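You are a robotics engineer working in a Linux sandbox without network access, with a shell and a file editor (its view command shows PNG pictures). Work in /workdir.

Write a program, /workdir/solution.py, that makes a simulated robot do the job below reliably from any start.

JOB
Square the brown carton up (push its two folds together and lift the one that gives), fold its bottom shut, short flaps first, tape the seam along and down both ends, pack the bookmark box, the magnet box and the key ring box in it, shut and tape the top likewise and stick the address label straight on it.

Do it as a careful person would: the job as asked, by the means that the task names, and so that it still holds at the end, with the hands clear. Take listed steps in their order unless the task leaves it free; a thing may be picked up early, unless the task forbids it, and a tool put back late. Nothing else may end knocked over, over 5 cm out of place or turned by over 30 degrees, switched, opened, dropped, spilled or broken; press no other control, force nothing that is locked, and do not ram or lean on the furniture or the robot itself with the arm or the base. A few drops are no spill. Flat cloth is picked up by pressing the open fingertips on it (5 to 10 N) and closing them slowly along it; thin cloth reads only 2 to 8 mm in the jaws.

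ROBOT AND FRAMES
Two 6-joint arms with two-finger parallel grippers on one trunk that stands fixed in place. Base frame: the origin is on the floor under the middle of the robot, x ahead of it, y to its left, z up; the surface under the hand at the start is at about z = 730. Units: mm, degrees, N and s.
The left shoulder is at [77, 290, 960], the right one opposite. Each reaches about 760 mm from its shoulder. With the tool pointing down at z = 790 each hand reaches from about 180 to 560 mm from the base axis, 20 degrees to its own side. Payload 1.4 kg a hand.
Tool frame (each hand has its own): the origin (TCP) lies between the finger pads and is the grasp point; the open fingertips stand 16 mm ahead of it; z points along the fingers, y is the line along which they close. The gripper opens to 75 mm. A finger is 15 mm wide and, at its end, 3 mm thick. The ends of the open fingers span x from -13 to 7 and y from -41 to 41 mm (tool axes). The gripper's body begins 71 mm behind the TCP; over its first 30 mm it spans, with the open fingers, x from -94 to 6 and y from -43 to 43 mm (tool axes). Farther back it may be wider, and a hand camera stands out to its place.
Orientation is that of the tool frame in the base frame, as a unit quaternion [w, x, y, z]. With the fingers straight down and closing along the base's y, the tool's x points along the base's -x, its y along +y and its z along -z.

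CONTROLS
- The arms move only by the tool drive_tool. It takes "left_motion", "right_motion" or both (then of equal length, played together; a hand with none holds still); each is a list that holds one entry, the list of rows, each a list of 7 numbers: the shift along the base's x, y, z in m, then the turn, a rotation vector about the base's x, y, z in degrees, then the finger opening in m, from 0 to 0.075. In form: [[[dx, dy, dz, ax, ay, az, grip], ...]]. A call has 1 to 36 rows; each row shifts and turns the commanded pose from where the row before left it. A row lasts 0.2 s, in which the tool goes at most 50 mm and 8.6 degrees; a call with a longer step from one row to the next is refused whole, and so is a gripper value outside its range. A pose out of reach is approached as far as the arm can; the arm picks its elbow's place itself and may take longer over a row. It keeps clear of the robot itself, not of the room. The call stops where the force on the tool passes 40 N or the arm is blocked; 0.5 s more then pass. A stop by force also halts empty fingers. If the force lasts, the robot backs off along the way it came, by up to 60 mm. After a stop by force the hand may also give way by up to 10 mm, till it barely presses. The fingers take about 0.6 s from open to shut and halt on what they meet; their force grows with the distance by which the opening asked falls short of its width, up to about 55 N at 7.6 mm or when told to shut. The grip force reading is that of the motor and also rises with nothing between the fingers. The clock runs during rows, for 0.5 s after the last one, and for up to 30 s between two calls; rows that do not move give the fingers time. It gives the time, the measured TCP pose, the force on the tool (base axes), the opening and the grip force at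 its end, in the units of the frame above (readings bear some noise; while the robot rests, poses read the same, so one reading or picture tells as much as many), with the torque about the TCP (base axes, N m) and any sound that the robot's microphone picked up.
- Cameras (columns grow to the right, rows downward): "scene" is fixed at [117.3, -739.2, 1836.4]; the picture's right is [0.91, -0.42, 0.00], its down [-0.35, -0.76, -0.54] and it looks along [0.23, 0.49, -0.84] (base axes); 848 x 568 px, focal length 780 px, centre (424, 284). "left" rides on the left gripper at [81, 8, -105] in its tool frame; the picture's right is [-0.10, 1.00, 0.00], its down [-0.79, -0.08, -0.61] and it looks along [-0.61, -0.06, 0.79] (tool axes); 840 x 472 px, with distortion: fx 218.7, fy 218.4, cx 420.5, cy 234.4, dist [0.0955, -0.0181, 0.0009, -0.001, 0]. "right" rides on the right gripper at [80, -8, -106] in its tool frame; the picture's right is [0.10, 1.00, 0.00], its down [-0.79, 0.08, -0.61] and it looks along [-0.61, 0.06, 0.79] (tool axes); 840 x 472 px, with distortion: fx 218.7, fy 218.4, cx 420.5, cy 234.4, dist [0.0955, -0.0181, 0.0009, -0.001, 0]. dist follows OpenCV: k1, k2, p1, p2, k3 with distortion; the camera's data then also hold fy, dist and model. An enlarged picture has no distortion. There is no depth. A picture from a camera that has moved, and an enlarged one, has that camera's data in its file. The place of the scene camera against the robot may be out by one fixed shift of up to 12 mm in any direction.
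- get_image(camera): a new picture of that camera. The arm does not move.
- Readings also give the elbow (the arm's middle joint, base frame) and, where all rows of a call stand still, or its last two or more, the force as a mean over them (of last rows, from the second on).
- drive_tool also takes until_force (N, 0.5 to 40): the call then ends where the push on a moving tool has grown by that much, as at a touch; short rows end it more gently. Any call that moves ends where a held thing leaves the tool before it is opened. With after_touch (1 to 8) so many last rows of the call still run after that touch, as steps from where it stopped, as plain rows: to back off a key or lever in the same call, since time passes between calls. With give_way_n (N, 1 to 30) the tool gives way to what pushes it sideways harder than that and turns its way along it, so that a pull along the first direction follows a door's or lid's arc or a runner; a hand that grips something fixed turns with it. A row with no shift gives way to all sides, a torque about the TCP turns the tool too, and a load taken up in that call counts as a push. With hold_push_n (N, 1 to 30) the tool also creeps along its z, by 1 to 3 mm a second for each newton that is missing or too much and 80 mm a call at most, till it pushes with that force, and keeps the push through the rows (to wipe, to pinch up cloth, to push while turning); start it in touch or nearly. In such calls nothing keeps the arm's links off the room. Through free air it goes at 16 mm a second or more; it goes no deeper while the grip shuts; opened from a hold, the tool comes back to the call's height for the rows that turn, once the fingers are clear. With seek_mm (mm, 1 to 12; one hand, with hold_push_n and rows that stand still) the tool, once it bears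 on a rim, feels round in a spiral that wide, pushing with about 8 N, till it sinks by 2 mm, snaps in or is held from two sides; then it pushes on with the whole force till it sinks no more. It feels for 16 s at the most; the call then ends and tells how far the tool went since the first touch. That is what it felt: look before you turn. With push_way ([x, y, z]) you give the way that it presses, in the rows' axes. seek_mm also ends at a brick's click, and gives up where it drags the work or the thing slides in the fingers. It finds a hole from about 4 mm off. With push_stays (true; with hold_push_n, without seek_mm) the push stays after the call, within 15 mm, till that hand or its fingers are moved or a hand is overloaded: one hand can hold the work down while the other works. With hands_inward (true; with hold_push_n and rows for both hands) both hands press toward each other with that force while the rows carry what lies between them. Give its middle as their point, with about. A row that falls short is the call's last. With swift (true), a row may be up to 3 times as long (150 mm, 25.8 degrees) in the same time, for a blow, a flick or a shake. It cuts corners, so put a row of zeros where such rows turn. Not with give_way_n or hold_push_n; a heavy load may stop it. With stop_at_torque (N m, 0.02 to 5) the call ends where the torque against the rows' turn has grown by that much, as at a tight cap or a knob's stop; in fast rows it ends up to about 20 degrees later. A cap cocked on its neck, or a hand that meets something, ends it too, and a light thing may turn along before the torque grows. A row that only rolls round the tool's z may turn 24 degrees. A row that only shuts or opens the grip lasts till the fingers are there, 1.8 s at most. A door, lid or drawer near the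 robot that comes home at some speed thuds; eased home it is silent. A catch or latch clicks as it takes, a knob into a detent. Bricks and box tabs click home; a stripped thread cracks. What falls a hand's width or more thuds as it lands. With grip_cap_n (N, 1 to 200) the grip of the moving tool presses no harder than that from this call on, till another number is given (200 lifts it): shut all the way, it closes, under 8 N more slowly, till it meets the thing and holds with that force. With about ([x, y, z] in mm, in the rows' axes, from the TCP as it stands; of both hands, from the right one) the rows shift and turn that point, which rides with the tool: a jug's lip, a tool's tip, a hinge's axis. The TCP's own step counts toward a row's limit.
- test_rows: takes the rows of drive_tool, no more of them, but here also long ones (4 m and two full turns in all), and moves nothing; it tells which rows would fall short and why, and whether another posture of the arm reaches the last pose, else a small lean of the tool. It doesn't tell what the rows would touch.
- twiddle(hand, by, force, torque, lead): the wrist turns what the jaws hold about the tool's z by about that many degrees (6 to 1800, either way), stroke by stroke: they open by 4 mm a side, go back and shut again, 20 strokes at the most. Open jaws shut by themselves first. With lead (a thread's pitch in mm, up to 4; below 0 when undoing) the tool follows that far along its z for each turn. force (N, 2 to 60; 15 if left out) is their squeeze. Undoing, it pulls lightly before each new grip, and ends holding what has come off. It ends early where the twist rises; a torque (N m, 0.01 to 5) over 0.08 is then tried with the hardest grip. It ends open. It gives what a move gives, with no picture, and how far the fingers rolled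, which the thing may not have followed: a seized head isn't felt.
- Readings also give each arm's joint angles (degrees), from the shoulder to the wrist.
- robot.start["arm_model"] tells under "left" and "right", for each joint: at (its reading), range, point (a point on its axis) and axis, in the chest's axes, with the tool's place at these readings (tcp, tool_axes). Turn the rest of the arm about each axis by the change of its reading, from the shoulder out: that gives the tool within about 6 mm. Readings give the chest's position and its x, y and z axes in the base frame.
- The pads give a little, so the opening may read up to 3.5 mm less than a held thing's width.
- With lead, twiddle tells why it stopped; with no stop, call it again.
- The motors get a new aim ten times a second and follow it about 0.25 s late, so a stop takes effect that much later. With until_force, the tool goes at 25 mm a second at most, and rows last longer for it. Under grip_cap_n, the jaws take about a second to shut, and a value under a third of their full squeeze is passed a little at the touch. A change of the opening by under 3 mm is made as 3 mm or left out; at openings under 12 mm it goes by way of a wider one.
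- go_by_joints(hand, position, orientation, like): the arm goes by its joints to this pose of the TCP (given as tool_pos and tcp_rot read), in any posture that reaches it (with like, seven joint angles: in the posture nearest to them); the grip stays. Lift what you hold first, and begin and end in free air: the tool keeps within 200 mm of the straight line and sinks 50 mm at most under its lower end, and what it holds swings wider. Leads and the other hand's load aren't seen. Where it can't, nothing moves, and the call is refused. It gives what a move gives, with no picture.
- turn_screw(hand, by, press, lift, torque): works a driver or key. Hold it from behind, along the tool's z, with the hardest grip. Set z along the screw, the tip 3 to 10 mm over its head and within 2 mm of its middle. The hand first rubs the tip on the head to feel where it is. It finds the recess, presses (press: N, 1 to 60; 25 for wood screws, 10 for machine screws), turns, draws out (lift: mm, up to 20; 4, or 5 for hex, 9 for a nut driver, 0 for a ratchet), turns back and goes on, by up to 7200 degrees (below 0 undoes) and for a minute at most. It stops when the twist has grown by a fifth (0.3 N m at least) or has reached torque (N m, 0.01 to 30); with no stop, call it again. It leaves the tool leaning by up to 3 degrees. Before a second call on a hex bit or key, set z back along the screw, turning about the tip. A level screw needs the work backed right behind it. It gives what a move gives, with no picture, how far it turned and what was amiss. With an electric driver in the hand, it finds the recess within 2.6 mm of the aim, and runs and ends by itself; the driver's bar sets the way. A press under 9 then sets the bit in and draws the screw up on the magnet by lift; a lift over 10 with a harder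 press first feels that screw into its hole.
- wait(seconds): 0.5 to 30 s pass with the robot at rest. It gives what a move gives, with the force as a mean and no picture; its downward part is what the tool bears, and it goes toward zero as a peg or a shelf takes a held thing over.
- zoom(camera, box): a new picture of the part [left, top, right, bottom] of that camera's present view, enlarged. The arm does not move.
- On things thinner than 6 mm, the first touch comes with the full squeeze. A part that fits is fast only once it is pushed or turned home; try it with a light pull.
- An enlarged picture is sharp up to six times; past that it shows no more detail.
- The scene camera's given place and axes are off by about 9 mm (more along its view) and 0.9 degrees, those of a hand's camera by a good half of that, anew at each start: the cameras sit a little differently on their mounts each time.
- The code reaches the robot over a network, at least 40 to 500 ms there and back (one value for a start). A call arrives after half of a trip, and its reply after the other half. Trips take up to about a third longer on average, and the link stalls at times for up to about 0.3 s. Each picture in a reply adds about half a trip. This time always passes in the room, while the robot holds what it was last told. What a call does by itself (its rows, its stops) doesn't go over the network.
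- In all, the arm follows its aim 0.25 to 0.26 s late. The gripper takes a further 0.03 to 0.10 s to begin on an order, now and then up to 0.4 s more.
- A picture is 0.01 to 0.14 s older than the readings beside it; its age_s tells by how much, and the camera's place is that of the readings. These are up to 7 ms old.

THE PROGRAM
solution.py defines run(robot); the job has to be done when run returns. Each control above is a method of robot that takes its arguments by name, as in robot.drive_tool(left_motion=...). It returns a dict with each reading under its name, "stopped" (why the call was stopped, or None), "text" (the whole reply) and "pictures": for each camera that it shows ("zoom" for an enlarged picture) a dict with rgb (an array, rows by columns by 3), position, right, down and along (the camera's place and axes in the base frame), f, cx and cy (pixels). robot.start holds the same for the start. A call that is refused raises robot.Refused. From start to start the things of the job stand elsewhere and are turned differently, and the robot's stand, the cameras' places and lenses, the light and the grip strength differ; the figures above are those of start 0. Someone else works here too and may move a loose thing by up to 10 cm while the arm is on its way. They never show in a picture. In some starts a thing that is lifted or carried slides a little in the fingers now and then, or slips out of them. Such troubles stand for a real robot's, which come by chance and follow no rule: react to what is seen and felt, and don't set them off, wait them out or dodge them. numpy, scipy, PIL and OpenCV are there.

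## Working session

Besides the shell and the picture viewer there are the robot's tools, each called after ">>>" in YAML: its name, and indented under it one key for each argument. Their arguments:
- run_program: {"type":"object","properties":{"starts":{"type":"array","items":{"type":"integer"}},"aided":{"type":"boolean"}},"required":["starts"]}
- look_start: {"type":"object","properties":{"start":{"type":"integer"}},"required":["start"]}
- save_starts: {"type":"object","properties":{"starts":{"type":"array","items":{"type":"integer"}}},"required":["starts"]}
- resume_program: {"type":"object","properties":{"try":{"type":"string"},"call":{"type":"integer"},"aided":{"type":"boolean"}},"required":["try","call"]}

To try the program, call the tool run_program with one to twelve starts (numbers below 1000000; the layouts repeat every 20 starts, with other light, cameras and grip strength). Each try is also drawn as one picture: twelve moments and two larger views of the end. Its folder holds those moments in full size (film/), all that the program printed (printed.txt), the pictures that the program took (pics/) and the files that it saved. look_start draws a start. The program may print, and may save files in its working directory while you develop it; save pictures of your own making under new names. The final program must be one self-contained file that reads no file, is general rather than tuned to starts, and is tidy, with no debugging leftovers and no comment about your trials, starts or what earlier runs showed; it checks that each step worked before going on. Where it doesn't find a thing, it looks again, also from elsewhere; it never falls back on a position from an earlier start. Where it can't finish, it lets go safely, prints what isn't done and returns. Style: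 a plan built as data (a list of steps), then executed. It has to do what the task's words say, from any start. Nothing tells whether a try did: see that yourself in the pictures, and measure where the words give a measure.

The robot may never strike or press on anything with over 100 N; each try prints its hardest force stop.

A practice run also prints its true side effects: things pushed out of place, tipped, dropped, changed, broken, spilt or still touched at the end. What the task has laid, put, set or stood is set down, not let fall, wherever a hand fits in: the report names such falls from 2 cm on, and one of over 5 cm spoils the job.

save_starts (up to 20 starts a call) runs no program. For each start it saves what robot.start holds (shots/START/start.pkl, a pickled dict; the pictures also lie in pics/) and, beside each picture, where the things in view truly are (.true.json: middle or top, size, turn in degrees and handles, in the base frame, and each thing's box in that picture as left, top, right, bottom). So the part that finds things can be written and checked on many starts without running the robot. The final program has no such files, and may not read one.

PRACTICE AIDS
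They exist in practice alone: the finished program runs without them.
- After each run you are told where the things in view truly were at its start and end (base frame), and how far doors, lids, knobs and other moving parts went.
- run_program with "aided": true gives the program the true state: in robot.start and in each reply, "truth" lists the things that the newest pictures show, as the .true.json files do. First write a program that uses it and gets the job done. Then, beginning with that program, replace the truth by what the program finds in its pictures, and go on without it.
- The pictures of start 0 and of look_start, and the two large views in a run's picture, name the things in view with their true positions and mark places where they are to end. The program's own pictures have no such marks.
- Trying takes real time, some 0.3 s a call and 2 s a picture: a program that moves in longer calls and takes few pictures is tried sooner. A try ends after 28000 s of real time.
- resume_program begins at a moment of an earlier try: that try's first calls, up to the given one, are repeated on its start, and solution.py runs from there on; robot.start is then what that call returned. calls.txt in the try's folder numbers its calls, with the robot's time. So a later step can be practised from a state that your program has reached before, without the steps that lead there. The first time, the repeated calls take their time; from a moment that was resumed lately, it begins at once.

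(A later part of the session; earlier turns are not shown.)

```bash
cd /workdir/runs; for d in 10[4-7]_* 11[023]_*; do [ -f $d/log.txt ] && grep -A1 -E "push_folds:[0-9]+/f" $d/log.txt | grep -v '^--' | head -2 | sed -E 's/^#[0-9]+ push_folds:[0-9]+//; s/>>.*//; s/c\[.*//' | tr '\n' ' ' | sed "s/^/$d /"; [ -f $d/log.txt ] && echo " slips $(grep -c 'slipped from between' $d/log.txt)"; done | cut -c1-150; grep -n "def feel_down" -A 22 ../fin/b_rig.py;  grep -n "def settle" -A 22 ../fin/b_rig.py; grep -n "    def move" -A 60 ../fin/b_rig.py
```

```text
104_start120 /f L[413,22,731] F[2,1,2] g0   /m L[413,14,729] F[-1,6,8] g0 d[-1,-3,-2]   slips 0
104_start122 /f L[425,29,731] F[0,1,2] g0   /m L[426,20,730] F[-2,5,4] g0   slips 0
104_start127 /f L[433,29,731] F[1,-1,1] g0   /m L[435,16,732] F[-2,1,1] g0   slips 0
104_start130 /f L[390,-1,732] F[1,0,1] g0   /m L[390,-13,734] F[-2,2,1] g0   slips 0
104_start131 /f L[442,21,731] F[1,1,3] g0   /m L[442,11,731] F[-1,1,0] g0   slips 0
104_start132 /f L[430,17,731] F[2,0,0] g0   /m L[428,6,733] F[-1,0,0] g0   slips 0
104_start133 /f L[465,-46,732] F[-2,0,2] g0   /m L[466,-59,733] F[-1,1,1] g0   slips 0
104_start134 /f L[403,19,731] F[0,2,3] g0   /m L[402,7,733] F[-1,1,0] g0   slips 0
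105_start136 /f L[379,-2,730] F[0,0,0] g0   /m L[382,-13,732] F[-2,1,1] g0   slips 0
105_start137 /f L[426,25,731] F[2,0,1] g0   /m L[424,15,731] F[-2,1,1] g0   slips 0
105_start139 /f L[573,-4,731] F[-2,0,0] g0   /m L[570,-11,731] F[0,5,4] g0   slips 0
105_start141 /f L[328,-7,729] F[0,2,2] g0   /m L[328,-16,729] F[2,6,7] g0 d[1,-1,-2]   slips 0
105_start142 /f L[421,26,731] F[1,1,2] g0   /m L[420,15,732] F[-2,1,2] g0   slips 0
105_start144 /f L[395,-88,731] F[1,0,0] g0   /m L[393,-100,732] F[-1,1,2] g0   slips 0
105_start149 /f L[335,-24,732] F[-1,0,0] g0   /m L[338,-35,733] F[-1,1,1] g0   slips 0
105_start155 /f L[424,6,731] F[0,0,0] g0   /m L[424,-5,732] F[-2,0,0] g0   slips 0
 slips 0
 slips 0
110_start402 /f L[420,29,730] F[1,1,2] g0   /m L[420,22,729] F[0,5,6] g0 d[0,-2,-4]   slips 0
110_start405 /f L[347,-61,733] F[-1,2,2] g0   /m L[349,-70,735] F[0,0,0] g0   slips 0
110_start409 /f L[339,-17,731] F[1,1,1] g0   /m L[342,-28,733] F[-2,2,2] g0   slips 0
110_start413 /f L[460,-44,732] F[0,2,3] g0   /m L[460,-56,738] F[-2,1,2] g0   slips 1
110_start415 /f L[437,14,731] F[2,0,1] g0   /m L[436,3,733] F[-2,1,1] g0   slips 0
110_start416 /f L[376,-7,730] F[1,1,0] g0   /m L[378,-18,731] F[-1,2,0] g0   slips 0
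110_start417 /f L[425,26,730] F[1,1,3] g0   /m L[424,16,730] F[0,5,5] g0 d[0,-3,0]   slips 0
110_start418 /f L[330,24,731] F[0,2,3] g0   /m L[330,19,730] F[-1,12,13] g0 d[1,-5,-1]   slips 1
112_start402 /f L[418,10,730] F[1,0,2] g0   /m L[417,-2,731] F[-1,2,0] g0   slips 0
112_start409 /f L[338,0,730] F[1,0,2] g0   /m L[339,-11,733] F[0,0,1] g0   slips 0
112_start415 /f L[433,15,730] F[2,0,0] g0   /m L[432,4,731] F[-2,1,0] g0   slips 0
112_start501 /f L[333,-10,731] F[-1,0,1] g0   /m L[333,-21,732] F[0,2,1] g0   slips 0
112_start503 /f L[385,-37,730] F[1,0,2] g0   /m L[387,-46,729] F[-1,4,4] g0   slips 0
112_start504 /f L[405,-88,730] F[1,0,2] g0   /m L[402,-97,729] F[-1,2,6] g0   slips 0
112_start505 /f L[354,-81,733] F[1,-1,0] g0   /m L[354,-92,734] F[-1,2,1] g0   slips 0
112_start506 /f L[385,-30,732] F[2,0,0] g0   /m L[386,-41,732] F[-2,4,6] g0 d[-1,1,0]   slips 0
113_start409 /f L[342,-17,731] F[0,2,2] g0   /m L[344,-29,733] F[-1,1,2] g0   slips 0
113_start504 /f L[397,-87,731] F[1,2,2] g0   /m L[396,-98,731] F[0,2,0] g0   slips 0
113_start521 /f L[334,-31,731] F[1,0,1] g0   /m L[332,-33,730] F[-2,17,18] g0 d[0,-7,-1]   slips 1
113_start527 /f L[432,30,731] F[2,1,2] g0   /m L[433,19,733] F[-2,0,1] g0   slips 0
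113_start530 /f L[394,-2,733] F[0,1,2] g0   /m L[395,-15,734] F[-1,2,1] g0   slips 0
113_start532 /f L[424,24,730] F[2,0,1] g0   /m L[422,13,729] F[-3,2,0] g0   slips 0
113_start534 /f L[397,22,731] F[0,0,1] g0   /m L[395,11,733] F[-2,0,1] g0   slips 0
113_start538 /f L[318,67,732] F[0,1,2] g0   /m L[317,63,731] F[-5,24,28] g0 d[2,-5,-1]   slips 3
301:    def feel_down(self, hand, depth, force=4):
302-        """Lowers the hand to a touch and gives the aim there."""
303-        if not self.move({hand: self[hand].aim.up(-depth)}, speed=4, touch=force):
304-            raise Trouble(f"the {hand} hand found nothing under it")
305-        return self[hand].aim
306-
307-    # -- moves through free air
308-
309-    def clearance(self, hand, q, grip, solids, other):
310-        own = self[hand].bulk(q, grip)
311-        return min(self[hand].room(q, grip, own, solids), apart(own, other) - ARMS_APART)
312-
313-    def ease(self, moments, without=(), floor=-math.inf):
314-        """The least margin over some moments, in mm to anything; a degree to a joint's limit counts as 3.
315-
316-        A moment is a dict of aims by hand. Under "at" it may have a thing that the fingertips work on:
317-        to that and to the table, the fingers may come the nearer the nearer their tips are. Under
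318-        "cargo" it may have what the hands hold, by hand.
319-        """
320-        least, solved = math.inf, []
321-        for moment in moments:
322-            joints = {}
323-            for hand in moment.keys() & HANDS:
291:    def settle(self, *hands):
292-        """Makes up for friction in the joints, until the hands are at their aims."""
293-        for _ in range(2):
294-            off = [hand for hand in hands if rows_between(self[hand].here(), self[hand].aim, 1.2, 0.7) > 1]
295-            if not off:
296-                return
297-            for hand in off:
298-                self[hand].correct(0.85)
299-            self.move({hand: self[hand].aim for hand in off})
300-
301-    def feel_down(self, hand, depth, force=4):
302-        """Lowers the hand to a touch and gives the aim there."""
303-        if not self.move({hand: self[hand].aim.up(-depth)}, speed=4, touch=force):
304-            raise Trouble(f"the {hand} hand found nothing under it")
305-        return self[hand].aim
306-
307-    # -- moves through free air
308-
309-    def clearance(self, hand, q, grip, solids, other):
310-        own = self[hand].bulk(q, grip)
311-        return min(self[hand].room(q, grip, own, solids), apart(own, other) - ARMS_APART)
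312-
313-    def ease(self, moments, without=(), floor=-math.inf):
34:    def moved(self, shift):
35-        return replace(self, tcp=self.tcp + shift, push=NO_PUSH)
36-
37-    def up(self, height):
38-        return self.moved(height * UP)
39-
40-    def back(self, length):
41-        return self.moved(-length * self.rotation[:, 2])
42-
43-    def gripping(self, grip):
44-        return replace(self, grip=grip)
45-
46-    def pushing(self, force):
47-        return replace(self, push=np.asarray(force, float))
48-
49-    def toward(self, other, share):
50-        def mix(a, b):
51-            return a + (b - a) * share
52-        rotation = spin(turn_of(other.rotation @ self.rotation.T) * share) @ self.rotation
53-        return Aim(mix(self.tcp, other.tcp), rotation, other.grip, mix(self.push, other.push), mix(self.at, other.at))
54-
55-
56-def tip_at(point, rotation, grip=0.0, at=TIP):
57-    return Aim(point - rotation @ at, rotation, grip, at=at)
58-
59-
60-def balls(hand, links, grip, cargo=None):
61-    """The bulk of an arm, as rows of x, y, z and radius."""
62-    finger = FINGER + (0, grip / 2, 0, 0)
63-    tool = [finger, finger * (1, -1, 1, 1), GRIPPER, [[84, 8 * SIDE[hand], -110, 22]]]
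64-    tool = np.vstack(tool if cargo is None else tool + [cargo.bulk])
65-    tool[:, :3] = tool[:, :3] @ links.rotation.T + links.tcp
66-    _, shoulder, elbow, forearm_end, wrist, _ = links.points
67-    along, motor = links.frames[2][:, 0], links.frames[3][:, 2]
68-    arm = [(*wrist, 35), (*(wrist + 60 * motor), 40), (*((wrist + forearm_end) / 2 + 20 * motor), 32), (*elbow, 58)]
69-    arm += [(*(forearm_end - d * along), 38 if d in (0, 240) else 34) for d in range(0, 241, 40)]
70-    arm += [(*(shoulder + (elbow - shoulder) * share), 42) for share in (0, 0.2, 0.4, 0.6, 0.8)]
71-    return np.vstack([tool, arm])
72-
73-
74-def apart(a, b):
75-    return (cdist(a[:, :3], b[:, :3]) - a[:, 3:] - b[:, 3]).min()
76-
77-
78-class Arm:
79-    """One arm: its model, what it was last told, and what it holds."""
80-
81-    def __init__(self, hand, start):
82-        picture = start["pictures"][hand]
83-        self.hand, self.reading = hand, start
84-        tcp, rotation = self.sent = self.read_pose()
85-        facing = axes(np.array(picture["along"]), np.array(picture["right"]))
86-        self.model = ArmModel(hand, rotation.T @ (picture["position"] - tcp), rotation.T @ facing)
87-        self.trim = np.zeros(6)
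88-        self.cargo = None  # what it holds, in the tool frame
89-        self.aim = Aim(tcp, rotation, 75.0)
90-        self.aim = self.here()
91-
92-    def read(self, name):
93-        return self.reading[f"{self.hand}_{name}"]
94-
--
255:    def move(self, *steps, speed=25, turn=7, touch=None, loose=False, **options):
256-        """Goes straight through the steps, each a dict of aims by hand; speed and turn are per row.
257-
258-        With touch (N) it ends at a touch and tells whether there was one. With loose, it goes on
259-        when something that lay between the fingers leaves them.
260-        """
261-        latest = {hand: self[hand].aim for step in steps for hand in step}
262-        tracks = {hand: [] for hand in latest}
263-        for step in steps:
264-            goal = {**latest, **step}
265-            count = max(rows_between(latest[hand], goal[hand], speed, turn) for hand in goal)
266-            for hand in goal:
267-                tracks[hand] += [latest[hand].toward(goal[hand], (i + 1) / count) for i in range(count)]
268-            latest = goal
269-        if touch:
270-            options["until_force"] = touch
271-        stop, idle = self.send(tracks, **options), set(HANDS) - set(tracks)
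272-        while stop and loose and "left the tool" in stop:
273-            for hand in idle:
274-                self.brace(hand)
275-            done = int(np.argmin(sum(cdist([self[hand].aim.tcp], [aim.tcp for aim in track])[0]
276-                                     for hand, track in tracks.items())))
277-            done = min(done + 1, len(next(iter(tracks.values()))) - 1)
278-            tracks = {hand: track[done:] for hand, track in tracks.items()}
279-            stop = self.send(tracks, **options)
280-        if stop and not (touch and "as much as was asked" in stop):
281-            raise Trouble(stop.split(";")[0])
282-        for hand in idle if stop else ():
283-            self.brace(hand)
284-        return bool(stop)
285-
286-    def grip(self, hands, opening, force=200):
287-        """Opens or shuts the fingers where they are."""
288-        step = {hand: self[hand].aim.gripping(opening) for hand in hands}
289-        self.move(step, loose=True, grip_cap_n=force)
290-
291-    def settle(self, *hands):
292-        """Makes up for friction in the joints, until the hands are at their aims."""
293-        for _ in range(2):
294-            off = [hand for hand in hands if rows_between(self[hand].here(), self[hand].aim, 1.2, 0.7) > 1]
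295-            if not off:
296-                return
297-            for hand in off:
298-                self[hand].correct(0.85)
299-            self.move({hand: self[hand].aim for hand in off})
300-
301-    def feel_down(self, hand, depth, force=4):
302-        """Lowers the hand to a touch and gives the aim there."""
303-        if not self.move({hand: self[hand].aim.up(-depth)}, speed=4, touch=force):
304-            raise Trouble(f"the {hand} hand found nothing under it")
305-        return self[hand].aim
306-
307-    # -- moves through free air
308-
309-    def clearance(self, hand, q, grip, solids, other):
310-        own = self[hand].bulk(q, grip)
311-        return min(self[hand].room(q, grip, own, solids), apart(own, other) - ARMS_APART)
312-
313-    def ease(self, moments, without=(), floor=-math.inf):
314-        """The least margin over some moments, in mm to anything; a degree to a joint's limit counts as 3.
315-
```

```bash
cd /workdir/fin; sed -n 95,254p b_rig.py; sed -n 168,182p h_open.py
```

```text
    def read_pose(self):
        w, x, y, z = self.read("tcp_rot")
        return vec(*self.read("tool_pos")), Rotation.from_quat([x, y, z, w]).as_matrix()

    def read_joints(self):
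        return vec(*self.read("joint angles"))[[0, 1, 3, 4, 5, 6]]

    def loaded_joints(self):
        """The joints as read, less what the links bend under the load and the push."""
        q = self.read_joints()
        return q - self.model.flex * self.torques(q, self.aim)

    def joints(self):
        q = self.loaded_joints()
        return q + self.model.error(q)

    def pose(self, q=None):
        return self.model.links(self.joints() if q is None else q)[3:]

    def here(self):
        """The aim that asks for nothing but the present pose."""
        return Aim(*self.pose(), self.aim.grip, at=self.aim.at)

    def gap(self):
        return float(np.clip(self.read("finger_gap"), 0, 75))

    def bulk(self, q=None, grip=None):
        links = self.model.links(self.joints() if q is None else q)
        return balls(self.hand, links, self.gap() if grip is None else grip, self.cargo)

    def room(self, q, grip, own, solids, give=0.0):
        """The distance of the arm's bulk from the solids, and from the robot's body as the robot reckons it from the command."""
        least = (gaps(own[:-5, :3], solids) - own[:-5, 3]).min()
        if not np.any(give) and (gaps(own[:-5, :3], OWN_BODY) - own[:-5, 3]).min() > 50:
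            return least
        read = balls(self.hand, chain(self.hand, q - self.model.error(q) + give), grip)[:-5]
        return min(least, (gaps(read[:, :3], OWN_BODY) - read[:, 3]).min() - 2)

    def solve(self, aim):
        """True joint angles for an aim, and how many degrees they stay off the limits; 3 mm of reach count as one."""
        q, spare = self.model.inverse(aim.tcp, aim.rotation)
        if q is None:
            return None, spare / 3
        q_read = q - self.model.offsets
        return q, min((q_read - LIMITS[:, 0]).min(), (LIMITS[:, 1] - q_read).min(), spare / 3)

    def freedom(self, aim):
        """Above zero where neither the joints' limits nor the robot's own body keep the hand from an aim."""
        q, margin = self.solve(aim)
        return margin if q is None else min(margin, self.room(q, aim.grip, self.bulk(q, aim.grip), OWN_BODY) - 4)

    def torques(self, q, aim):
        """What the joints have to bear for the load and the push."""
        links = self.model.links(q)
        torque = joint_torques(links, aim.point, aim.push)
        if self.cargo is not None:
            torque += joint_torques(links, self.cargo.carried(aim).at(*self.cargo.balance), self.cargo.weight * UP)
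        return torque

    def give(self, q, aim):
        """How far joints and links give under the load and the push."""
        return self.torques(q, aim) * (np.degrees(1 / STIFFNESS) + self.model.flex)

    def command(self, aim):
        """The pose to ask for, so that the hand truly gets to the aim."""
        q, margin = self.solve(aim)
        if margin < -4:
            raise Trouble(f"the {self.hand} hand can't reach {aim.tcp.round()}")
        return forward(self.hand, q - self.model.error(q) + self.trim + self.give(q, aim))

    def correct(self, share, blocked=NO_PUSH):
        """Trims the command by a share of what the hand is off, except along a blocked direction."""
        aim = self.aim.moved(blocked * np.dot(self.here().point - self.aim.point, blocked))
        wanted = self.solve(aim)[0]
        if wanted is not None:
            self.trim = self.trim + share * (wanted - self.joints())


class Rig:
    """Moves the arms in true coordinates, round the things that stand in the room."""

    def __init__(self, robot):
        self.robot = robot
        self.arms = {hand: Arm(hand, robot.start) for hand in HANDS}
        self.things = {}
        self.heard = []
        self.random = np.random.default_rng(0)

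    def __getitem__(self, hand):
        return self.arms[hand]

    def solids(self, *without, extra=()):
        standing = [b for name, thing in self.things.items() if name not in without for b in thing.blocks()]
        return stacked(ROBOT_BODY + standing + list(extra))

    def take_reading(self, reply):
        for arm in self.arms.values():
            arm.reading = {name: value for name, value in reply.items() if name.startswith(arm.hand + "_")}
        self.heard += re.findall(r"[a-z]+", " ".join(re.findall(r"heard: (.*)", reply["text"])))

    # -- straight moves

    def send(self, tracks, **options):
        """Plays equally long lists of aims. Gives the reason for a stop, if any."""
        poses = {hand: [self[hand].sent] + [self[hand].command(aim) for aim in track] for hand, track in tracks.items()}
        count = len(next(iter(tracks.values())))
        plan = []
        for i in range(count):
            ends = {hand: (Aim(*poses[hand][i], 0), Aim(*poses[hand][i + 1], tracks[hand][i].grip)) for hand in tracks}
            parts = max(rows_between(a, b, 49, 8.5) for a, b in ends.values())
            plan += [(i, {hand: a.toward(b, (k + 1) / parts) for hand, (a, b) in ends.items()}) for k in range(parts)]
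        for first in range(0, len(plan), 36):
            batch = plan[first:first + 36]
            lines = {hand: [Aim(*self[hand].sent, 0)] + [row[hand] for _, row in batch] for hand in tracks}
            motions = {f"{hand}_motion": [[row_of(a, b) for a, b in zip(line, line[1:])]]
                       for hand, line in lines.items()}
            reply = self.robot.drive_tool(**motions, **options)
            self.take_reading(reply)
            stop = reply["stopped"] or next((line for line in reply["text"].splitlines() if "out of reach" in line), None)
            shorts = np.array(re.findall(r"\(row (\d+):.*?short by ([0-9.]+) mm and ([0-9.]+) degrees", reply["text"]), float)
            slight = not reply["stopped"] and len(shorts) and (shorts[:, 1:] <= SLIGHT).all()
            played = int(shorts[0, 0]) if slight else len(batch)
            reached = batch[played - 1][0]
            for hand, line in lines.items():
                self.book(self[hand], line[:played + 1], tracks[hand][reached],
                          stop if not slight or f"{hand} hand" in stop else None)
                self[hand].aim = tracks[hand][reached] if slight else self[hand].aim
            if slight:
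                return (self.send({hand: track[reached + 1:] for hand, track in tracks.items()}, **options)
                        if reached + 1 < count else None)
            if stop:
                for hand in set(HANDS) - set(tracks):
                    self[hand].sent = self[hand].read_pose()
                return stop
        return None

    def brace(self, hand):
        """A stop slackens the idle hand too: this takes its push or its load up again."""
        if any(self[hand].aim.push) or self[hand].cargo is not None:
            self.send({hand: [self[hand].aim]})

    @staticmethod
    def book(arm, line, aim, stop):
        """Notes where a call has left the commanded pose."""
        if not stop:
            arm.sent, arm.aim = (line[-1].tcp, line[-1].rotation), aim
            return
        arm.sent = arm.read_pose()
        if "on the row's line" in stop:
            spots = [a.toward(b, share) for a, b in zip(line, line[1:]) for share in np.linspace(0, 1, 11)]
            nearest = min(spots, key=lambda spot: norm(spot.tcp - arm.sent[0]))
            arm.sent = nearest.tcp, nearest.rotation
        short = re.match(rf"{arm.hand} hand out of reach.*\(row (\d+):.* short by ([0-9.]+) mm", stop)
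        if short and norm(arm.sent[0] - line[int(short[1])].tcp) > float(short[2]) + 6:  # it leans on something
            last, before = line[int(short[1])], line[int(short[1]) - 1]
            reached = last.toward(before, min(1, float(short[2]) / max(norm(last.tcp - before.tcp), 1)))
            arm.sent = reached.tcp, reached.rotation
        arm.aim = aim
        arm.aim = arm.here()

    rig.settle(RIGHT)
    for stages in (((0, 3, 0.1), (0, 0, 0.3), (2, 0, 0.5)), ((2, 0, 0.7), (3, 0, 1))):
        pushes = [(fold(shear + lift, (0, deep, rise)), share * fold_pressure(job, shear)) for lift, deep, share in stages]
        rig.move(*({LEFT: stop.pushing(-push - 3 * UP), RIGHT: aim.pushing(push)} for aim, push in pushes), speed=3, loose=True)
        slip = sum(SIDE[hand] * (rig[hand].aim.point - rig[hand].here().point) @ across for hand in HANDS)
        if 13 < slip < 30 and shear > LOOSE_SHEAR:  # the fold lies between the fingers
            return vec(0, 12, -13)
        if slip > 13:
            job.crease_rise = np.clip(job.crease_rise + (-1 if slip > 30 else 2), -5, 3)
            rig.move(*({hand: rig[hand].here().moved(out * SIDE[hand] * across).up(up) for hand in HANDS}
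                       for out, up in ((0, 0), (35, 3), (40, 50))), speed=8, loose=True)
            raise Moved("the carton has slipped from between the hands")
    return vec(0, 0, rise)
```

```bash
cd /workdir/runs; grep -E "push_folds|catch_folds|PRINT" 113_start538/log.txt | sed -n 30,75p | sed -E 's/>>.*//; s/ b:.*//' | cut -c1-150; echo; grep -E "push_folds|catch_folds|PRINT" 113_start521/log.txt | head -14 | sed -E 's/>>.*//; s/ b:.*//' | cut -c1-150
```

```text
#248 catch_folds:2430/m R[390,-323,755] F[0,0,1] g26 
#249 catch_folds:2431/s R[389,-322,753] F[1,0,0] g26 
#250 catch_folds:2431/s R[389,-322,753] F[0,0,0] g26 
#251 catch_folds:2432/f R[390,-321,739] F[0,-1,2] g26  
#252 catch_folds:2433/m L[320,61,731] F[-4,12,14] g0 d[2,-3,0] R[389,-321,743] F[0,0,0] g26 
#253 catch_folds:2434/s R[390,-321,745] F[-1,0,-1] g26 
#254 catch_folds:2434/s R[390,-322,746] F[0,0,-1] g26 
#255 catch_folds:2437/m L[324,45,741] F[-1,1,-1] g0 R[382,-287,766] F[-1,0,0] g26 c[365,-142,737] w2
#256 catch_folds:2443/m L[319,87,787] F[0,0,-1] g0 R[391,-327,816] F[-1,0,-1] g26 c[365,-144,736] w2
PRINT About to square the carton up: the carton has slipped from between the hands.
#261 push_folds:2457/m L[320,56,746] F[-1,1,2] g0 
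#262 push_folds:2458/s L[324,55,745] F[0,-1,1] g0 
#263 push_folds:2459/f L[323,54,732] F[-2,0,2] g0  
#264 push_folds:2460/m L[323,50,733] F[-1,0,1] g0  
PRINT Trying to square the carton up: stopped in row 4 (left hand): the force on the tool passed its limit at 41 N (the readings are from after the st
#278 push_folds:2457/m L[325,53,745] F[0,0,1] g0 
#279 push_folds:2458/s L[324,54,744] F[0,1,-1] g0 
#280 push_folds:2459/f L[323,54,732] F[1,0,1] g0  
#281 push_folds:2460/m L[325,43,733] F[-1,1,2] g0 c[366,-144,736] w2
#282 catch_folds:2430/m R[393,-336,756] F[0,-1,1] g26 
#283 catch_folds:2431/s R[392,-335,754] F[0,-1,0] g26 
#284 catch_folds:2432/f R[391,-334,739] F[2,-2,2] g26  
#285 catch_folds:2433/m L[324,44,733] F[0,0,-1] g0 R[392,-335,745] F[1,-1,0] g26 
#286 catch_folds:2434/s R[392,-335,746] F[0,0,0] g26 
#287 catch_folds:2434/s R[392,-334,747] F[0,0,-1] g26 
#288 catch_folds:2437/m L[328,33,741] F[2,0,-1] g0 R[384,-301,768] F[2,-1,-1] g26 c[368,-154,737] w2
#289 catch_folds:2443/m L[322,76,787] F[0,0,-1] g0 R[391,-343,816] F[0,0,0] g26 c[368,-155,736] w2
PRINT About to square the carton up: the carton has slipped from between the hands.
#294 push_folds:2457/m L[332,44,744] F[0,1,2] g0 
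#295 push_folds:2458/s L[333,44,745] F[0,0,0] g0 
#296 push_folds:2459/f L[333,42,732] F[-2,5,6] g0 d[1,-1,-16]  
#297 push_folds:2460/m L[336,30,733] F[0,0,0] g0 c[368,-158,736] w2
#298 catch_folds:2430/m R[392,-349,755] F[-2,2,0] g26 c[368,-159,736] w2
#299 catch_folds:2431/s R[393,-349,755] F[-1,0,1] g26 
#300 catch_folds:2432/f R[395,-348,740] F[0,0,1] g26  
#301 catch_folds:2433/m L[336,30,733] F[0,0,1] g0 R[393,-348,748] F[0,0,-1] g26 
#302 catch_folds:2434/s R[394,-348,751] F[1,1,0] g26 
#303 catch_folds:2437/m L[339,17,742] F[0,0,0] g0 R[383,-314,769] F[1,-1,0] g26 c[370,-172,738] w2
#304 catch_folds:2443/m L[335,57,790] F[0,1,0] g0 R[391,-356,819] F[0,1,-1] g26 c[370,-172,736] w2
PRINT About to square the carton up: the carton has slipped from between the hands.
#309 push_folds:2457/m L[331,31,746] F[0,0,1] g0 
#310 push_folds:2458/s L[334,28,746] F[0,0,1] g0 
#311 push_folds:2459/f L[334,27,732] F[-1,1,0] g0  
#312 push_folds:2460/m L[338,14,733] F[0,0,0] g0 c[372,-175,736] w2
#313 catch_folds:2430/m R[398,-362,755] F[0,1,0] g26 
#314 catch_folds:2431/s R[395,-363,753] F[1,0,-1] g26 

#154 push_folds:2457/m L[338,-34,748] F[0,0,1] g0 
#155 push_folds:2458/s L[336,-32,745] F[0,0,0] g0 
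#156 push_folds:2459/f L[334,-31,731] F[1,0,1] g0  
#157 push_folds:2460/m L[332,-33,730] F[-2,17,18] g0 d[0,-7,-1] 
#158 catch_folds:2430/m R[348,-429,753] F[0,0,0] g26 
#159 catch_folds:2431/s R[348,-427,753] F[-1,0,0] g26 
#160 catch_folds:2432/f R[347,-426,739] F[-1,0,0] g26  
#161 catch_folds:2433/m L[332,-34,730] F[-1,18,21] g0 d[0,-5,-1] R[349,-426,745] F[-1,0,-1] g26 
#162 catch_folds:2434/s R[348,-426,747] F[0,-1,-1] g26 
#163 catch_folds:2437/m L[331,-54,738] F[0,2,1] g0 R[339,-389,765] F[1,-1,-1] g26 c[340,-243,737] w2
#164 catch_folds:2443/m L[327,-10,781] F[0,0,-1] g0 R[341,-430,813] F[1,-1,-2] g26 c[340,-244,736] w2
PRINT About to square the carton up: the carton has slipped from between the hands.
PRINT About to square the carton up: the carton has moved.
PRINT About to square the carton up: the carton has moved.
```

```bash
cd /workdir/dev; cat > q8.py <<'EOF'
import glob,re,os
import numpy as np
for d in sorted(glob.glob('/workdir/runs/*')):
    n=os.path.basename(d)
    if not n[:3].isdigit() or int(n[:3])<92 or not os.path.exists(d+'/log.txt'): continue
    L=[l for l in open(d+'/log.txt') if 'catch_folds' in l or 'push_folds' in l or l.startswith('PRINT')]
    out=[]
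    for i,l in enumerate(L):
        if 'catch_folds' in l and '/f ' in l:
            v=lambda l,h: (np.array(eval(re.search(h+r'(\[[-\d,]+\]) F(\[[-\d,]+\])',l)[1])),np.array(eval(re.search(h+r'(\[[-\d,]+\]) F(\[[-\d,]+\])',l)[2])))
            felt=v(l,'R')[0]
            if 'PRINT' in L[i+1] or 'PRINT' in L[i+2]: continue
            l0,f0=v(L[i+1],'L'); r0=v(L[i+1],'R')[0]; j=i+2
            while '/s ' in L[j]: r0=v(L[j],'R')[0]; j+=1
            s=f'x{r0[0]} felt{felt[2]} z{r0[2]} LF{f0[2]}'
            for k in (j,j+1):
                if 'catch_folds' not in L[k] or v(L[k],'R')[0][2]>790: break
                (l1,fl),(r1,fr)=v(L[k],'L'),v(L[k],'R'); w=re.search(r' w(\d+)',L[k])
                s+=f' | L{(l1-l0)[1:].tolist()} R{(r1-r0)[1:].tolist()} F{fr[1:].tolist()} w{w[1] if w else ""}'
            if any('slipped from' in x for x in L[j:j+4]): s+=' SLIP'
            out.append(s.replace(', ',','))
    for s in out: print(n[:3]+n[9:].rjust(4),s)
EOF
python3 q8.py > /tmp/q8.txt; wc -l /tmp/q8.txt; grep -A1 SLIP /tmp/q8.txt | grep -v '^--'; echo; grep -v SLIP /tmp/q8.txt | tail -22; grep -v SLIP /tmp/q8.txt | awk '{print substr($5,2)-substr($4,5)}' | sort -n | uniq -c
```

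```text
98 /tmp/q8.txt
102  80 x411 felt741 z747 LF11 | L[-17,4] R[36,19] F[-1,0] w2 SLIP
102  80 x414 felt741 z746 LF3 | L[-2,0] R[18,7] F[-7,-2] w2 | L[-4,1] R[21,9] F[-16,-1] w4
102  85 x343 felt740 z747 LF2 | L[-15,9] R[38,17] F[-1,-1] w2 SLIP
102  85 x345 felt740 z746 LF1 | L[-3,1] R[17,5] F[-9,0] w3 | L[-6,3] R[20,10] F[-15,0] w5
110 413 x456 felt742 z748 LF3 | L[-3,1] R[16,4] F[-8,-2] w2 | L[-35,23] R[62,30] F[0,0] w2 SLIP
110 413 x443 felt740 z747 LF0 | L[-2,0] R[17,5] F[-8,-2] w2 | L[-6,2] R[19,8] F[-15,-1] w2
110 418 x413 felt739 z748 LF7 | L[-14,6] R[36,19] F[0,0] w2 SLIP
110 418 x407 felt739 z746 LF0 | L[-2,1] R[17,5] F[-9,-1] w2 | L[-4,3] R[19,7] F[-16,-1] w4
113 521 x348 felt739 z747 LF21 | L[-20,8] R[37,18] F[-1,-1] w2 SLIP
113 521 x348 felt739 z746 LF25 | L[-2,1] R[24,7] F[-6,-2] w2 | L[-10,3] R[22,10] F[-14,1] w5
113 538 x390 felt739 z746 LF14 | L[-16,10] R[35,20] F[0,0] w2 SLIP
113 538 x392 felt739 z747 LF-1 | L[-11,8] R[33,21] F[-1,-1] w2 SLIP
113 538 x394 felt740 z751 LF1 | L[-13,9] R[34,18] F[-1,0] w2 SLIP
113 538 x397 felt739 z749 LF1 | L[-2,1] R[15,3] F[-9,0] w3 | L[-3,2] R[17,6] F[-15,0] w4

110 409 x434 felt740 z747 LF2 | L[-2,1] R[15,5] F[-7,-2] w2 | L[-4,3] R[19,8] F[-15,0] w4
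110 413 x443 felt740 z747 LF0 | L[-2,0] R[17,5] F[-8,-2] w2 | L[-6,2] R[19,8] F[-15,-1] w2
110 415 x431 felt740 z747 LF0 | L[-3,0] R[18,6] F[-9,-1] w2 | L[-5,2] R[21,10] F[-13,0] w5
110 416 x459 felt739 z747 LF0 | L[-1,-1] R[17,4] F[-7,-2] w2 | L[-3,1] R[20,8] F[-16,-1] w4
110 417 x411 felt740 z748 LF0 | L[-1,0] R[18,5] F[-7,-2] w2 | L[-4,1] R[20,10] F[-14,0] w5
110 418 x407 felt739 z746 LF0 | L[-2,1] R[17,5] F[-9,-1] w2 | L[-4,3] R[19,7] F[-16,-1] w4
112 402 x440 felt741 z749 LF0 | L[-2,0] R[17,5] F[-8,-1] w2 | L[-4,1] R[20,8] F[-17,-1] w4
112 409 x425 felt740 z747 LF-1 | L[-1,0] R[17,5] F[-8,-1] w2 | L[-2,2] R[21,9] F[-15,-1] w4
112 415 x437 felt739 z746 LF3 | L[-2,0] R[18,8] F[-8,-1] w2 | L[-4,2] R[21,11] F[-17,0] w5
112 501 x348 felt739 z747 LF0 | L[-1,0] R[16,4] F[-7,-1] w2 | L[-3,2] R[18,8] F[-15,-1] w4
112 503 x448 felt739 z746 LF1 | L[-1,0] R[14,5] F[-8,-1] w2 | L[-3,2] R[18,8] F[-16,0] w4
112 504 x321 felt741 z748 LF7 | L[-2,0] R[17,7] F[-7,0] w2 | L[-4,2] R[19,12] F[-12,1] w6
112 505 x337 felt740 z748 LF1 | L[-4,1] R[17,4] F[-8,-1] w3 | L[-6,3] R[22,8] F[-15,-1] w5
112 506 x363 felt740 z748 LF1 | L[-3,1] R[15,4] F[-7,-1] w2 | L[-6,3] R[17,9] F[-14,0] w5
113 409 x429 felt740 z747 LF1 | L[-1,1] R[15,6] F[-6,0] w3 | L[-3,2] R[18,9] F[-14,1] w4
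113 504 x321 felt740 z747 LF3 | L[-3,1] R[16,6] F[-7,-1] w2 | L[-5,3] R[19,9] F[-15,0] w5
113 521 x348 felt739 z746 LF25 | L[-2,1] R[24,7] F[-6,-2] w2 | L[-10,3] R[22,10] F[-14,1] w5
113 527 x456 felt740 z748 LF1 | L[-2,-1] R[19,8] F[-6,-1] w2 | L[-3,1] R[23,11] F[-13,-1] w5
113 530 x390 felt740 z746 LF1 | L[-2,1] R[17,8] F[-8,-2] w2 | L[-4,2] R[19,12] F[-15,1] w5
113 532 x433 felt739 z747 LF0 | L[-2,0] R[16,5] F[-8,-2] w2 | L[-4,2] R[19,10] F[-13,0] w5
113 534 x436 felt740 z747 LF0 | L[-2,0] R[17,7] F[-5,0] w2 | L[-3,2] R[21,11] F[-14,0] w5
113 538 x397 felt739 z749 LF1 | L[-2,1] R[15,3] F[-9,0] w3 | L[-3,2] R[17,6] F[-15,0] w4
      1 5
      7 6
     38 7
     38 8
      5 9
      1 10
```

```bash
cd /workdir/dev; cat > p29.py <<'EOF'
from ed import sub
sub('h', '''def catch_folds(job, stop, fold):
''', '''def set_stop(job, tilt):
    """Sets the left fingertips against the fold, and gives their aim. If they catch on the table, they go a little higher."""
    rig, across = job.rig, rz(job.carton.yaw)[:, 1]
    rig.move({LEFT: fold_stop(job.carton, tilt).up(15)})
    rig.settle(LEFT)
    felt = rig.feel_down(LEFT, 30)
    for rise in (0.5, 2, 3.5):
        stop = felt.moved(-11 * across).up(rise)
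        rig.move({LEFT: felt.up(rise + 3)}, speed=4)
        if not rig.move({LEFT: stop}, speed=2, touch=7):
            return stop
    raise Trouble("the left hand does not get to the carton's fold")


def catch_folds(job, stop, fold):
''')
sub('h', '''    rig.move({LEFT: fold_stop(carton, stop_tilt).up(15)})
    rig.settle(LEFT)
    stop = rig.feel_down(LEFT, 30).moved(-11 * across).up(0.5)
    rig.move({LEFT: rig[LEFT].aim.up(3)}, {LEFT: stop.moved(8 * across)}, {LEFT: stop}, speed=4)
''', '''    stop = set_stop(job, stop_tilt)
''')
sub('h', "(-1 if slip > 30 else 2)", "(-1 if slip > 26 else 2)")
EOF
python3 p29.py; ls ../runs/113_start538 ../runs/113_start521 ../runs/110_start418 | grep -E "state0[34]"; ./bld from=113_start538:3 stop=4; grep -B12 -A8 "something stopped" ../runs/113_start538/log.txt | sed -E 's/ b:.*//' | cut -c1-170
```

```text
state03_129.pkl
state04_208.pkl
state03_130.pkl
state04_262.pkl
state03_148.pkl
state04_343.pkl
resume 113_start538 148
#606 pick_box:1926/m R[333,100,754] F[-1,0,2] g42 
#607 pick_box:1930/s R[334,99,751] F[1,2,0] g42 
#608 pick_box:1930/s R[335,102,753] F[0,-1,0] g42 
#609 pick_box:1931/g R[336,101,753] F[0,0,0] g23 
#610 lift_off:1948/m R[335,101,806] F[1,1,-2] g23 
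#611 approach:1792/t R[376,-173,958] F[0,0,0] g23 
  see carton p111 m0.85/1472 [392,-189,783] y13 err[-9,3,1]~4 sh91 fl[-2,0,1,0] 
  load bookmark p112 shift[7.4, -0.3, -3.0] turn[-0.1, -2.2, -0.6] err[0, -7, 0] -0.8
#614 lower_into_carton:3295/m R[368,-163,956] F[2,0,0] g23 
#615 lower_into_carton:3296/s R[368,-162,956] F[-1,0,-2] g23 
#616 lower_into_carton:3297/m R[358,-163,822] F[-1,0,0] g23 c[400,-190,782] w89
#617 lower_into_carton:3303/m R[369,-163,945] F[1,0,-1] g23 
PRINT Trying to pack the bookmark box: something stopped the bookmark box on its way into the carton.
#618 free_hands:3569 
#619 put_back:1976/t R[342,102,812] F[-1,-1,-1] g23 
#620 set_down:1963/m R[343,102,767] F[0,0,0] g23 
#621 set_down:1965/m R[343,101,758] F[-1,-2,0] g23 
#622 set_down:1966/m R[342,101,754] F[0,2,4] g23 
#623 set_down:1969/g R[342,101,753] F[0,-1,1] g42 
#624 set_down:1970/m R[343,101,828] F[2,1,-1] g42 
#625 view_from:1712/t R[336,-203,990] F[0,0,0] g75 
--
#714 pick_box:1925/s R[318,-12,775] F[0,1,1] g70 
#715 pick_box:1926/m R[319,-12,740] F[-1,-2,1] g70 
#716 pick_box:1931/g R[320,-12,739] F[0,2,-1] g51 
#717 lift_off:1948/m R[319,-12,792] F[0,0,-1] g51 
#718 approach:1792/t R[415,-77,1119] F[0,0,-1] g51 
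#719 approach:1792/t R[411,-161,954] F[0,0,0] g51 
  see carton p127 m0.90/1344 [398,-192,783] y16 err[-1,-4,1]~2 sh91 fl[2,2,-1,-3] 
  load key p128 shift[2.1, -0.1, 1.7] turn[0.0, 5.4, 0.1] err[-1, 0, 1] 1.0
#722 lower_into_carton:3295/m R[412,-164,952] F[2,0,0] g51 
#723 lower_into_carton:3296/s R[411,-162,951] F[0,0,-1] g51 
#724 lower_into_carton:3297/m R[426,-166,814] F[1,1,0] g51  >> stopped in row 31 (right hand): the force on the tool changed by as much as was asked
#725 lower_into_carton:3303/m R[414,-168,940] F[-1,1,-1] g51 
PRINT Trying to pack the key ring box: something stopped the key ring box on its way into the carton.
#726 free_hands:3569 
#727 put_back:1976/t R[388,-30,1001] F[-1,-1,0] g51 
#728 put_back:1976/t R[323,-17,802] F[0,0,0] g51 
#729 set_down:1963/m R[322,-17,756] F[0,0,0] g51 
#730 set_down:1965/m R[320,-12,748] F[0,1,0] g51 
#731 set_down:1966/m R[321,-11,743] F[-1,-1,2] g51 
#732 set_down:1969/g R[321,-12,742] F[1,0,1] g70 
#733 set_down:1970/m R[321,-13,819] F[1,0,-1] g70 
```

```bash
cd /workdir/runs; for d in 09[0-9]_* 10[0-7]_* 11[0-3]_*; do [ -f $d/log.txt ] && grep -B6 "something stopped" $d/log.txt | grep -E "see carton|load|stopped in row|PRINT" | sed -E 's/ b:.*>>/ /; s/the force on.*//; s/PRINT.*pack the //; s/: something.*/\n/; s/lower_into_carton:[0-9]+//; s/\(right hand\)//; s/p[0-9]+ m[0-9.\/]+//; s/shift.*turn/turn/; s/, /,/g' | tr -d '\n' | sed -E "s/box/box\n/g" | sed "s/^/$d/" ; done | cut -c1-250; ls -d 09[0-9]_* 10[0-7]_* 11[0-3]_* | while read d; do grep -l "^== 15 done" $d/log.txt 2>/dev/null; done | wc -l; grep -c "something stopped" 10[89]_*/printed.txt | grep -v ":0"
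```

```text
102_start88  see carton  [397,-226,783] y14 err[-4,-2,1]~3 sh88 fl[-1,1,1,-1]   load bookmark p96 turn[-0.0,-4.7,0.3] err[1,-7,1] -0.9#564 /m R[370,-204,825] F[-1,0,-2] g41 c[400,-224,782] w92  stopped in row 25 : bookmark box
105_start141  see carton  [349,-190,783] y8 err[-5,0,1]~4 sh92 fl[-2,0,2,2]   load magnet p108 turn[-0.0,4.3,-0.2] err[-1,-3,-2] -0.7#575 /m R[382,-200,814] F[1,0,-1] g54 c[355,-190,782] w88  stopped in row 32 : magnet box
110_start405  see carton  [374,-194,783] y14 err[-6,6,1]~2 sh90 fl[-1,0,2,2]   load bookmark p87 turn[-0.0,-4.0,0.7] err[0,4,-2] 0.8#444 /m R[346,-174,824] F[-2,-1,0] g41 c[380,-199,782] w88  stopped in row 26 : bookmark box
112_start415  load magnet p123 turn[-0.0,3.6,-0.1] err[0,-4,-1] -2.0#604 /m R[426,-198,811] F[2,0,-1] g54 c[392,-188,782] w88  stopped in row 32 : magnet box
113_start538  see carton  [392,-189,783] y13 err[-9,3,1]~4 sh91 fl[-2,0,1,0]   load bookmark p112 turn[-0.1,-2.2,-0.6] err[0,-7,0] -0.8#616 /m R[358,-163,822] F[-1,0,0] g23 c[400,-190,782] w89  stopped in row 30 : bookmark box
113_start538  see carton  [398,-192,783] y16 err[-1,-4,1]~2 sh91 fl[2,2,-1,-3]   load key p128 turn[0.0,5.4,0.1] err[-1,0,1] 1.0#724 /m R[426,-166,814] F[1,1,0] g51  >> stopped in row 31 : key ring box
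71
109_start304/printed.txt:1
109_start309/printed.txt:1
```

>>> resume_program:
  try: "113_start538"
  call: 148
  aided: true

```text
start 538: the program ran to its end; ended at 415 s after 78 calls; force stops 0; side effects: none; picture: runs/114_start538/film.png
truly, at the start (base frame, mm): brown carton middle [329.0, -267.0, 732.0], turned -84.0 degrees; bookmark box middle [264.0, 142.0, 742.0], turned -30.0 degrees; brown carton inside top [285.0, -271.0, 813.0], turned -84.0 degrees; magnet box middle [403.0, -23.0, 746.0], turned 31.0 degrees; key ring box middle [253.0, -82.0, 744.0], turned 53.0 degrees; address label middle [554.0, -7.0, 805.0], turned -65.0 degrees; brown carton back wall middle [345.0, -426.0, 741.0], turned to 178.0 degrees (shut 90.0, open 0.0); brown carton left wall middle [326.0, -237.0, 738.0], turned to 2.0 degrees (shut 90.0, open 0.0); brown carton back bottom flap middle [254.0, -435.0, 741.0], turned to 0.0 degrees (shut 90.0, open 0.0); brown carton front bottom flap middle [238.0, -276.0, 732.0], turned to 0.0 degrees (shut 90.0, open 0.0); brown carton left bottom flap middle [239.0, -245.0, 738.0], turned to 0.0 degrees (shut 90.0, open 0.0); brown carton back top flap middle [436.0, -417.0, 741.0], turned to 0.0 degrees (shut 90.0, open 0.0); brown carton front top flap middle [420.0, -257.0, 732.0], turned to 0.0 degrees (shut 90.0, open 0.0); brown carton left top flap middle [413.0, -228.0, 738.0], turned to 0.0 degrees (shut 90.0, open 0.0); teal tape gun middle [368.0, -621.0, 759.0], turned 2.0 degrees; leaflet middle [651.0, -356.0, 863.0], turned -93.0 degrees
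truly, at the end (base frame, mm): brown carton middle [309.0, -116.0, 861.0], turned -54.0 degrees; bookmark box middle [269.0, 169.0, 742.0], turned 0.0 degrees; brown carton inside top [375.0, -68.0, 906.0], turned -54.0 degrees; magnet box middle [437.0, 170.0, 746.0], turned 0.0 degrees; key ring box middle [227.0, 265.0, 774.0], turned 0.0 degrees; address label middle [554.0, -7.0, 805.0], turned -65.0 degrees; brown carton front bottom flap middle [309.0, -116.0, 953.0], turned to 0.0 degrees (shut 90.0, open 0.0); brown carton left bottom flap middle [323.0, -2.0, 949.0], turned to 0.0 degrees (shut 90.0, open 0.0); brown carton back bottom flap middle [465.0, -71.0, 953.0], turned to 0.9 degrees (shut 90.0, open 0.0); brown carton right bottom flap middle [452.0, -185.0, 949.0], turned to -0.0 degrees (shut 90.0, open 0.0); brown carton left wall middle [323.0, -2.0, 861.0], turned to 69.8 degrees (shut 90.0, open 0.0); brown carton right wall middle [452.0, -185.0, 861.0], turned to 69.8 degrees (shut 90.0, open 0.0); brown carton back wall middle [466.0, -71.0, 861.0], turned to 110.2 degrees (shut 90.0, open 0.0); chipboard gift tag middle [240.0, 540.0, 761.0], turned -7.0 degrees; kitchen scale tare button middle [265.0, 624.0, 779.0], slid to -0.0 (shut 0.0, open 2.0); brown carton front top flap middle [309.0, -115.0, 770.0], turned to 1.3 degrees (shut 90.0, open 0.0)
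truly, parts that move: brown carton back wall turns from 90 (shut) to 0 (open) degrees: 178 at the start, 49.5 to 178 on the way, 110.2 at the end; brown carton left wall turns from 90 (shut) to 0 (open) degrees: 2 at the start, 2 to 130.5 on the way, 69.8 at the end; brown carton back bottom flap turns from 90 (shut) to 0 (open) degrees: 0 at the start, -8.6 to 0.9 on the way, 0.9 at the end; brown carton front bottom flap turns from 90 (shut) to 0 (open) degrees: 0 at the start, 0 to 0 on the way, 0 at the end; brown carton left bottom flap turns from 90 (shut) to 0 (open) degrees: 0 at the start, 0 to 0 on the way, 0 at the end; brown carton back top flap turns from 90 (shut) to 0 (open) degrees: 0 at the start, 0 to 0 on the way, -0 at the end; brown carton front top flap turns from 90 (shut) to 0 (open) degrees: 0 at the start, 0 to 1.3 on the way, 1.3 at the end; brown carton left top flap turns from 90 (shut) to 0 (open) degrees: 0 at the start, -0.4 to 0 on the way, -0.4 at the end
```

```bash
cd /workdir/runs; grep -E "set_stop|catch_folds|PRINT" 114_start538/log.txt | sed -E 's/ b:[-0-9,? t:]*//' | cut -c1-190
```

```text
#23 set_stop:2427/m L[326,82,748] F[0,0,1] g0 c[368,-115,736] w2
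#24 set_stop:2428/s L[325,82,745] F[-1,1,0] g0 
#25 set_stop:2429/f L[325,81,732] F[1,0,0] g0  >> stopped in row 6 (left hand): the force on the tool changed by as much as was asked
#26 set_stop:2432/m L[325,81,732] F[0,0,0] g0 
#27 set_stop:2433/m L[325,76,731] F[0,1,3] g0  >> stopped in row 5 (left hand): the force on the tool changed by as much as was asked
#28 set_stop:2432/m L[327,81,733] F[0,-1,-1] g0 
#29 set_stop:2433/m L[324,73,732] F[0,0,2] g0  >> stopped in row 6 (left hand): the force on the tool changed by as much as was asked
#30 set_stop:2432/m L[324,81,734] F[1,0,-1] g0 
#31 set_stop:2433/m L[325,71,733] F[0,1,1] g0 c[368,-116,736] w2
#32 catch_folds:2444/m R[395,-309,756] F[0,-1,1] g26 
#33 catch_folds:2445/s R[394,-308,754] F[0,0,0] g26 
#34 catch_folds:2446/f R[394,-308,738] F[1,0,2] g26  >> stopped in row 6 (right hand): the force on the tool changed by as much as was asked
#35 catch_folds:2447/m L[326,71,733] F[0,2,0] g0 R[394,-307,742] F[1,-1,-1] g26 
#36 catch_folds:2448/s R[393,-308,745] F[-1,0,0] g26 
#37 catch_folds:2448/s R[395,-307,747] F[-1,0,0] g26 
#38 catch_folds:2451/m L[326,69,734] F[0,6,1] g0 R[392,-290,753] F[1,-6,-1] g26 c[368,-116,738] w2
#39 catch_folds:2451/m L[326,67,736] F[-3,14,0] g0 d[11,-25,23] R[393,-287,756] F[4,-14,0] g27 d[-12,33,26] c[369,-116,740] w4
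PRINT The carton is packed, taped shut and labelled.
```

```bash
cd /workdir/dev; python3 - <<'EOF'
from ed import sub
sub('h', "for rise in (0.5, 2, 3.5):", "for rise in np.arange(0.5, 7, 1.5):")
EOF
./bld; python3 -c "import ast;ast.parse(open('/workdir/solution.py').read())"
```

```text
(no output)
```

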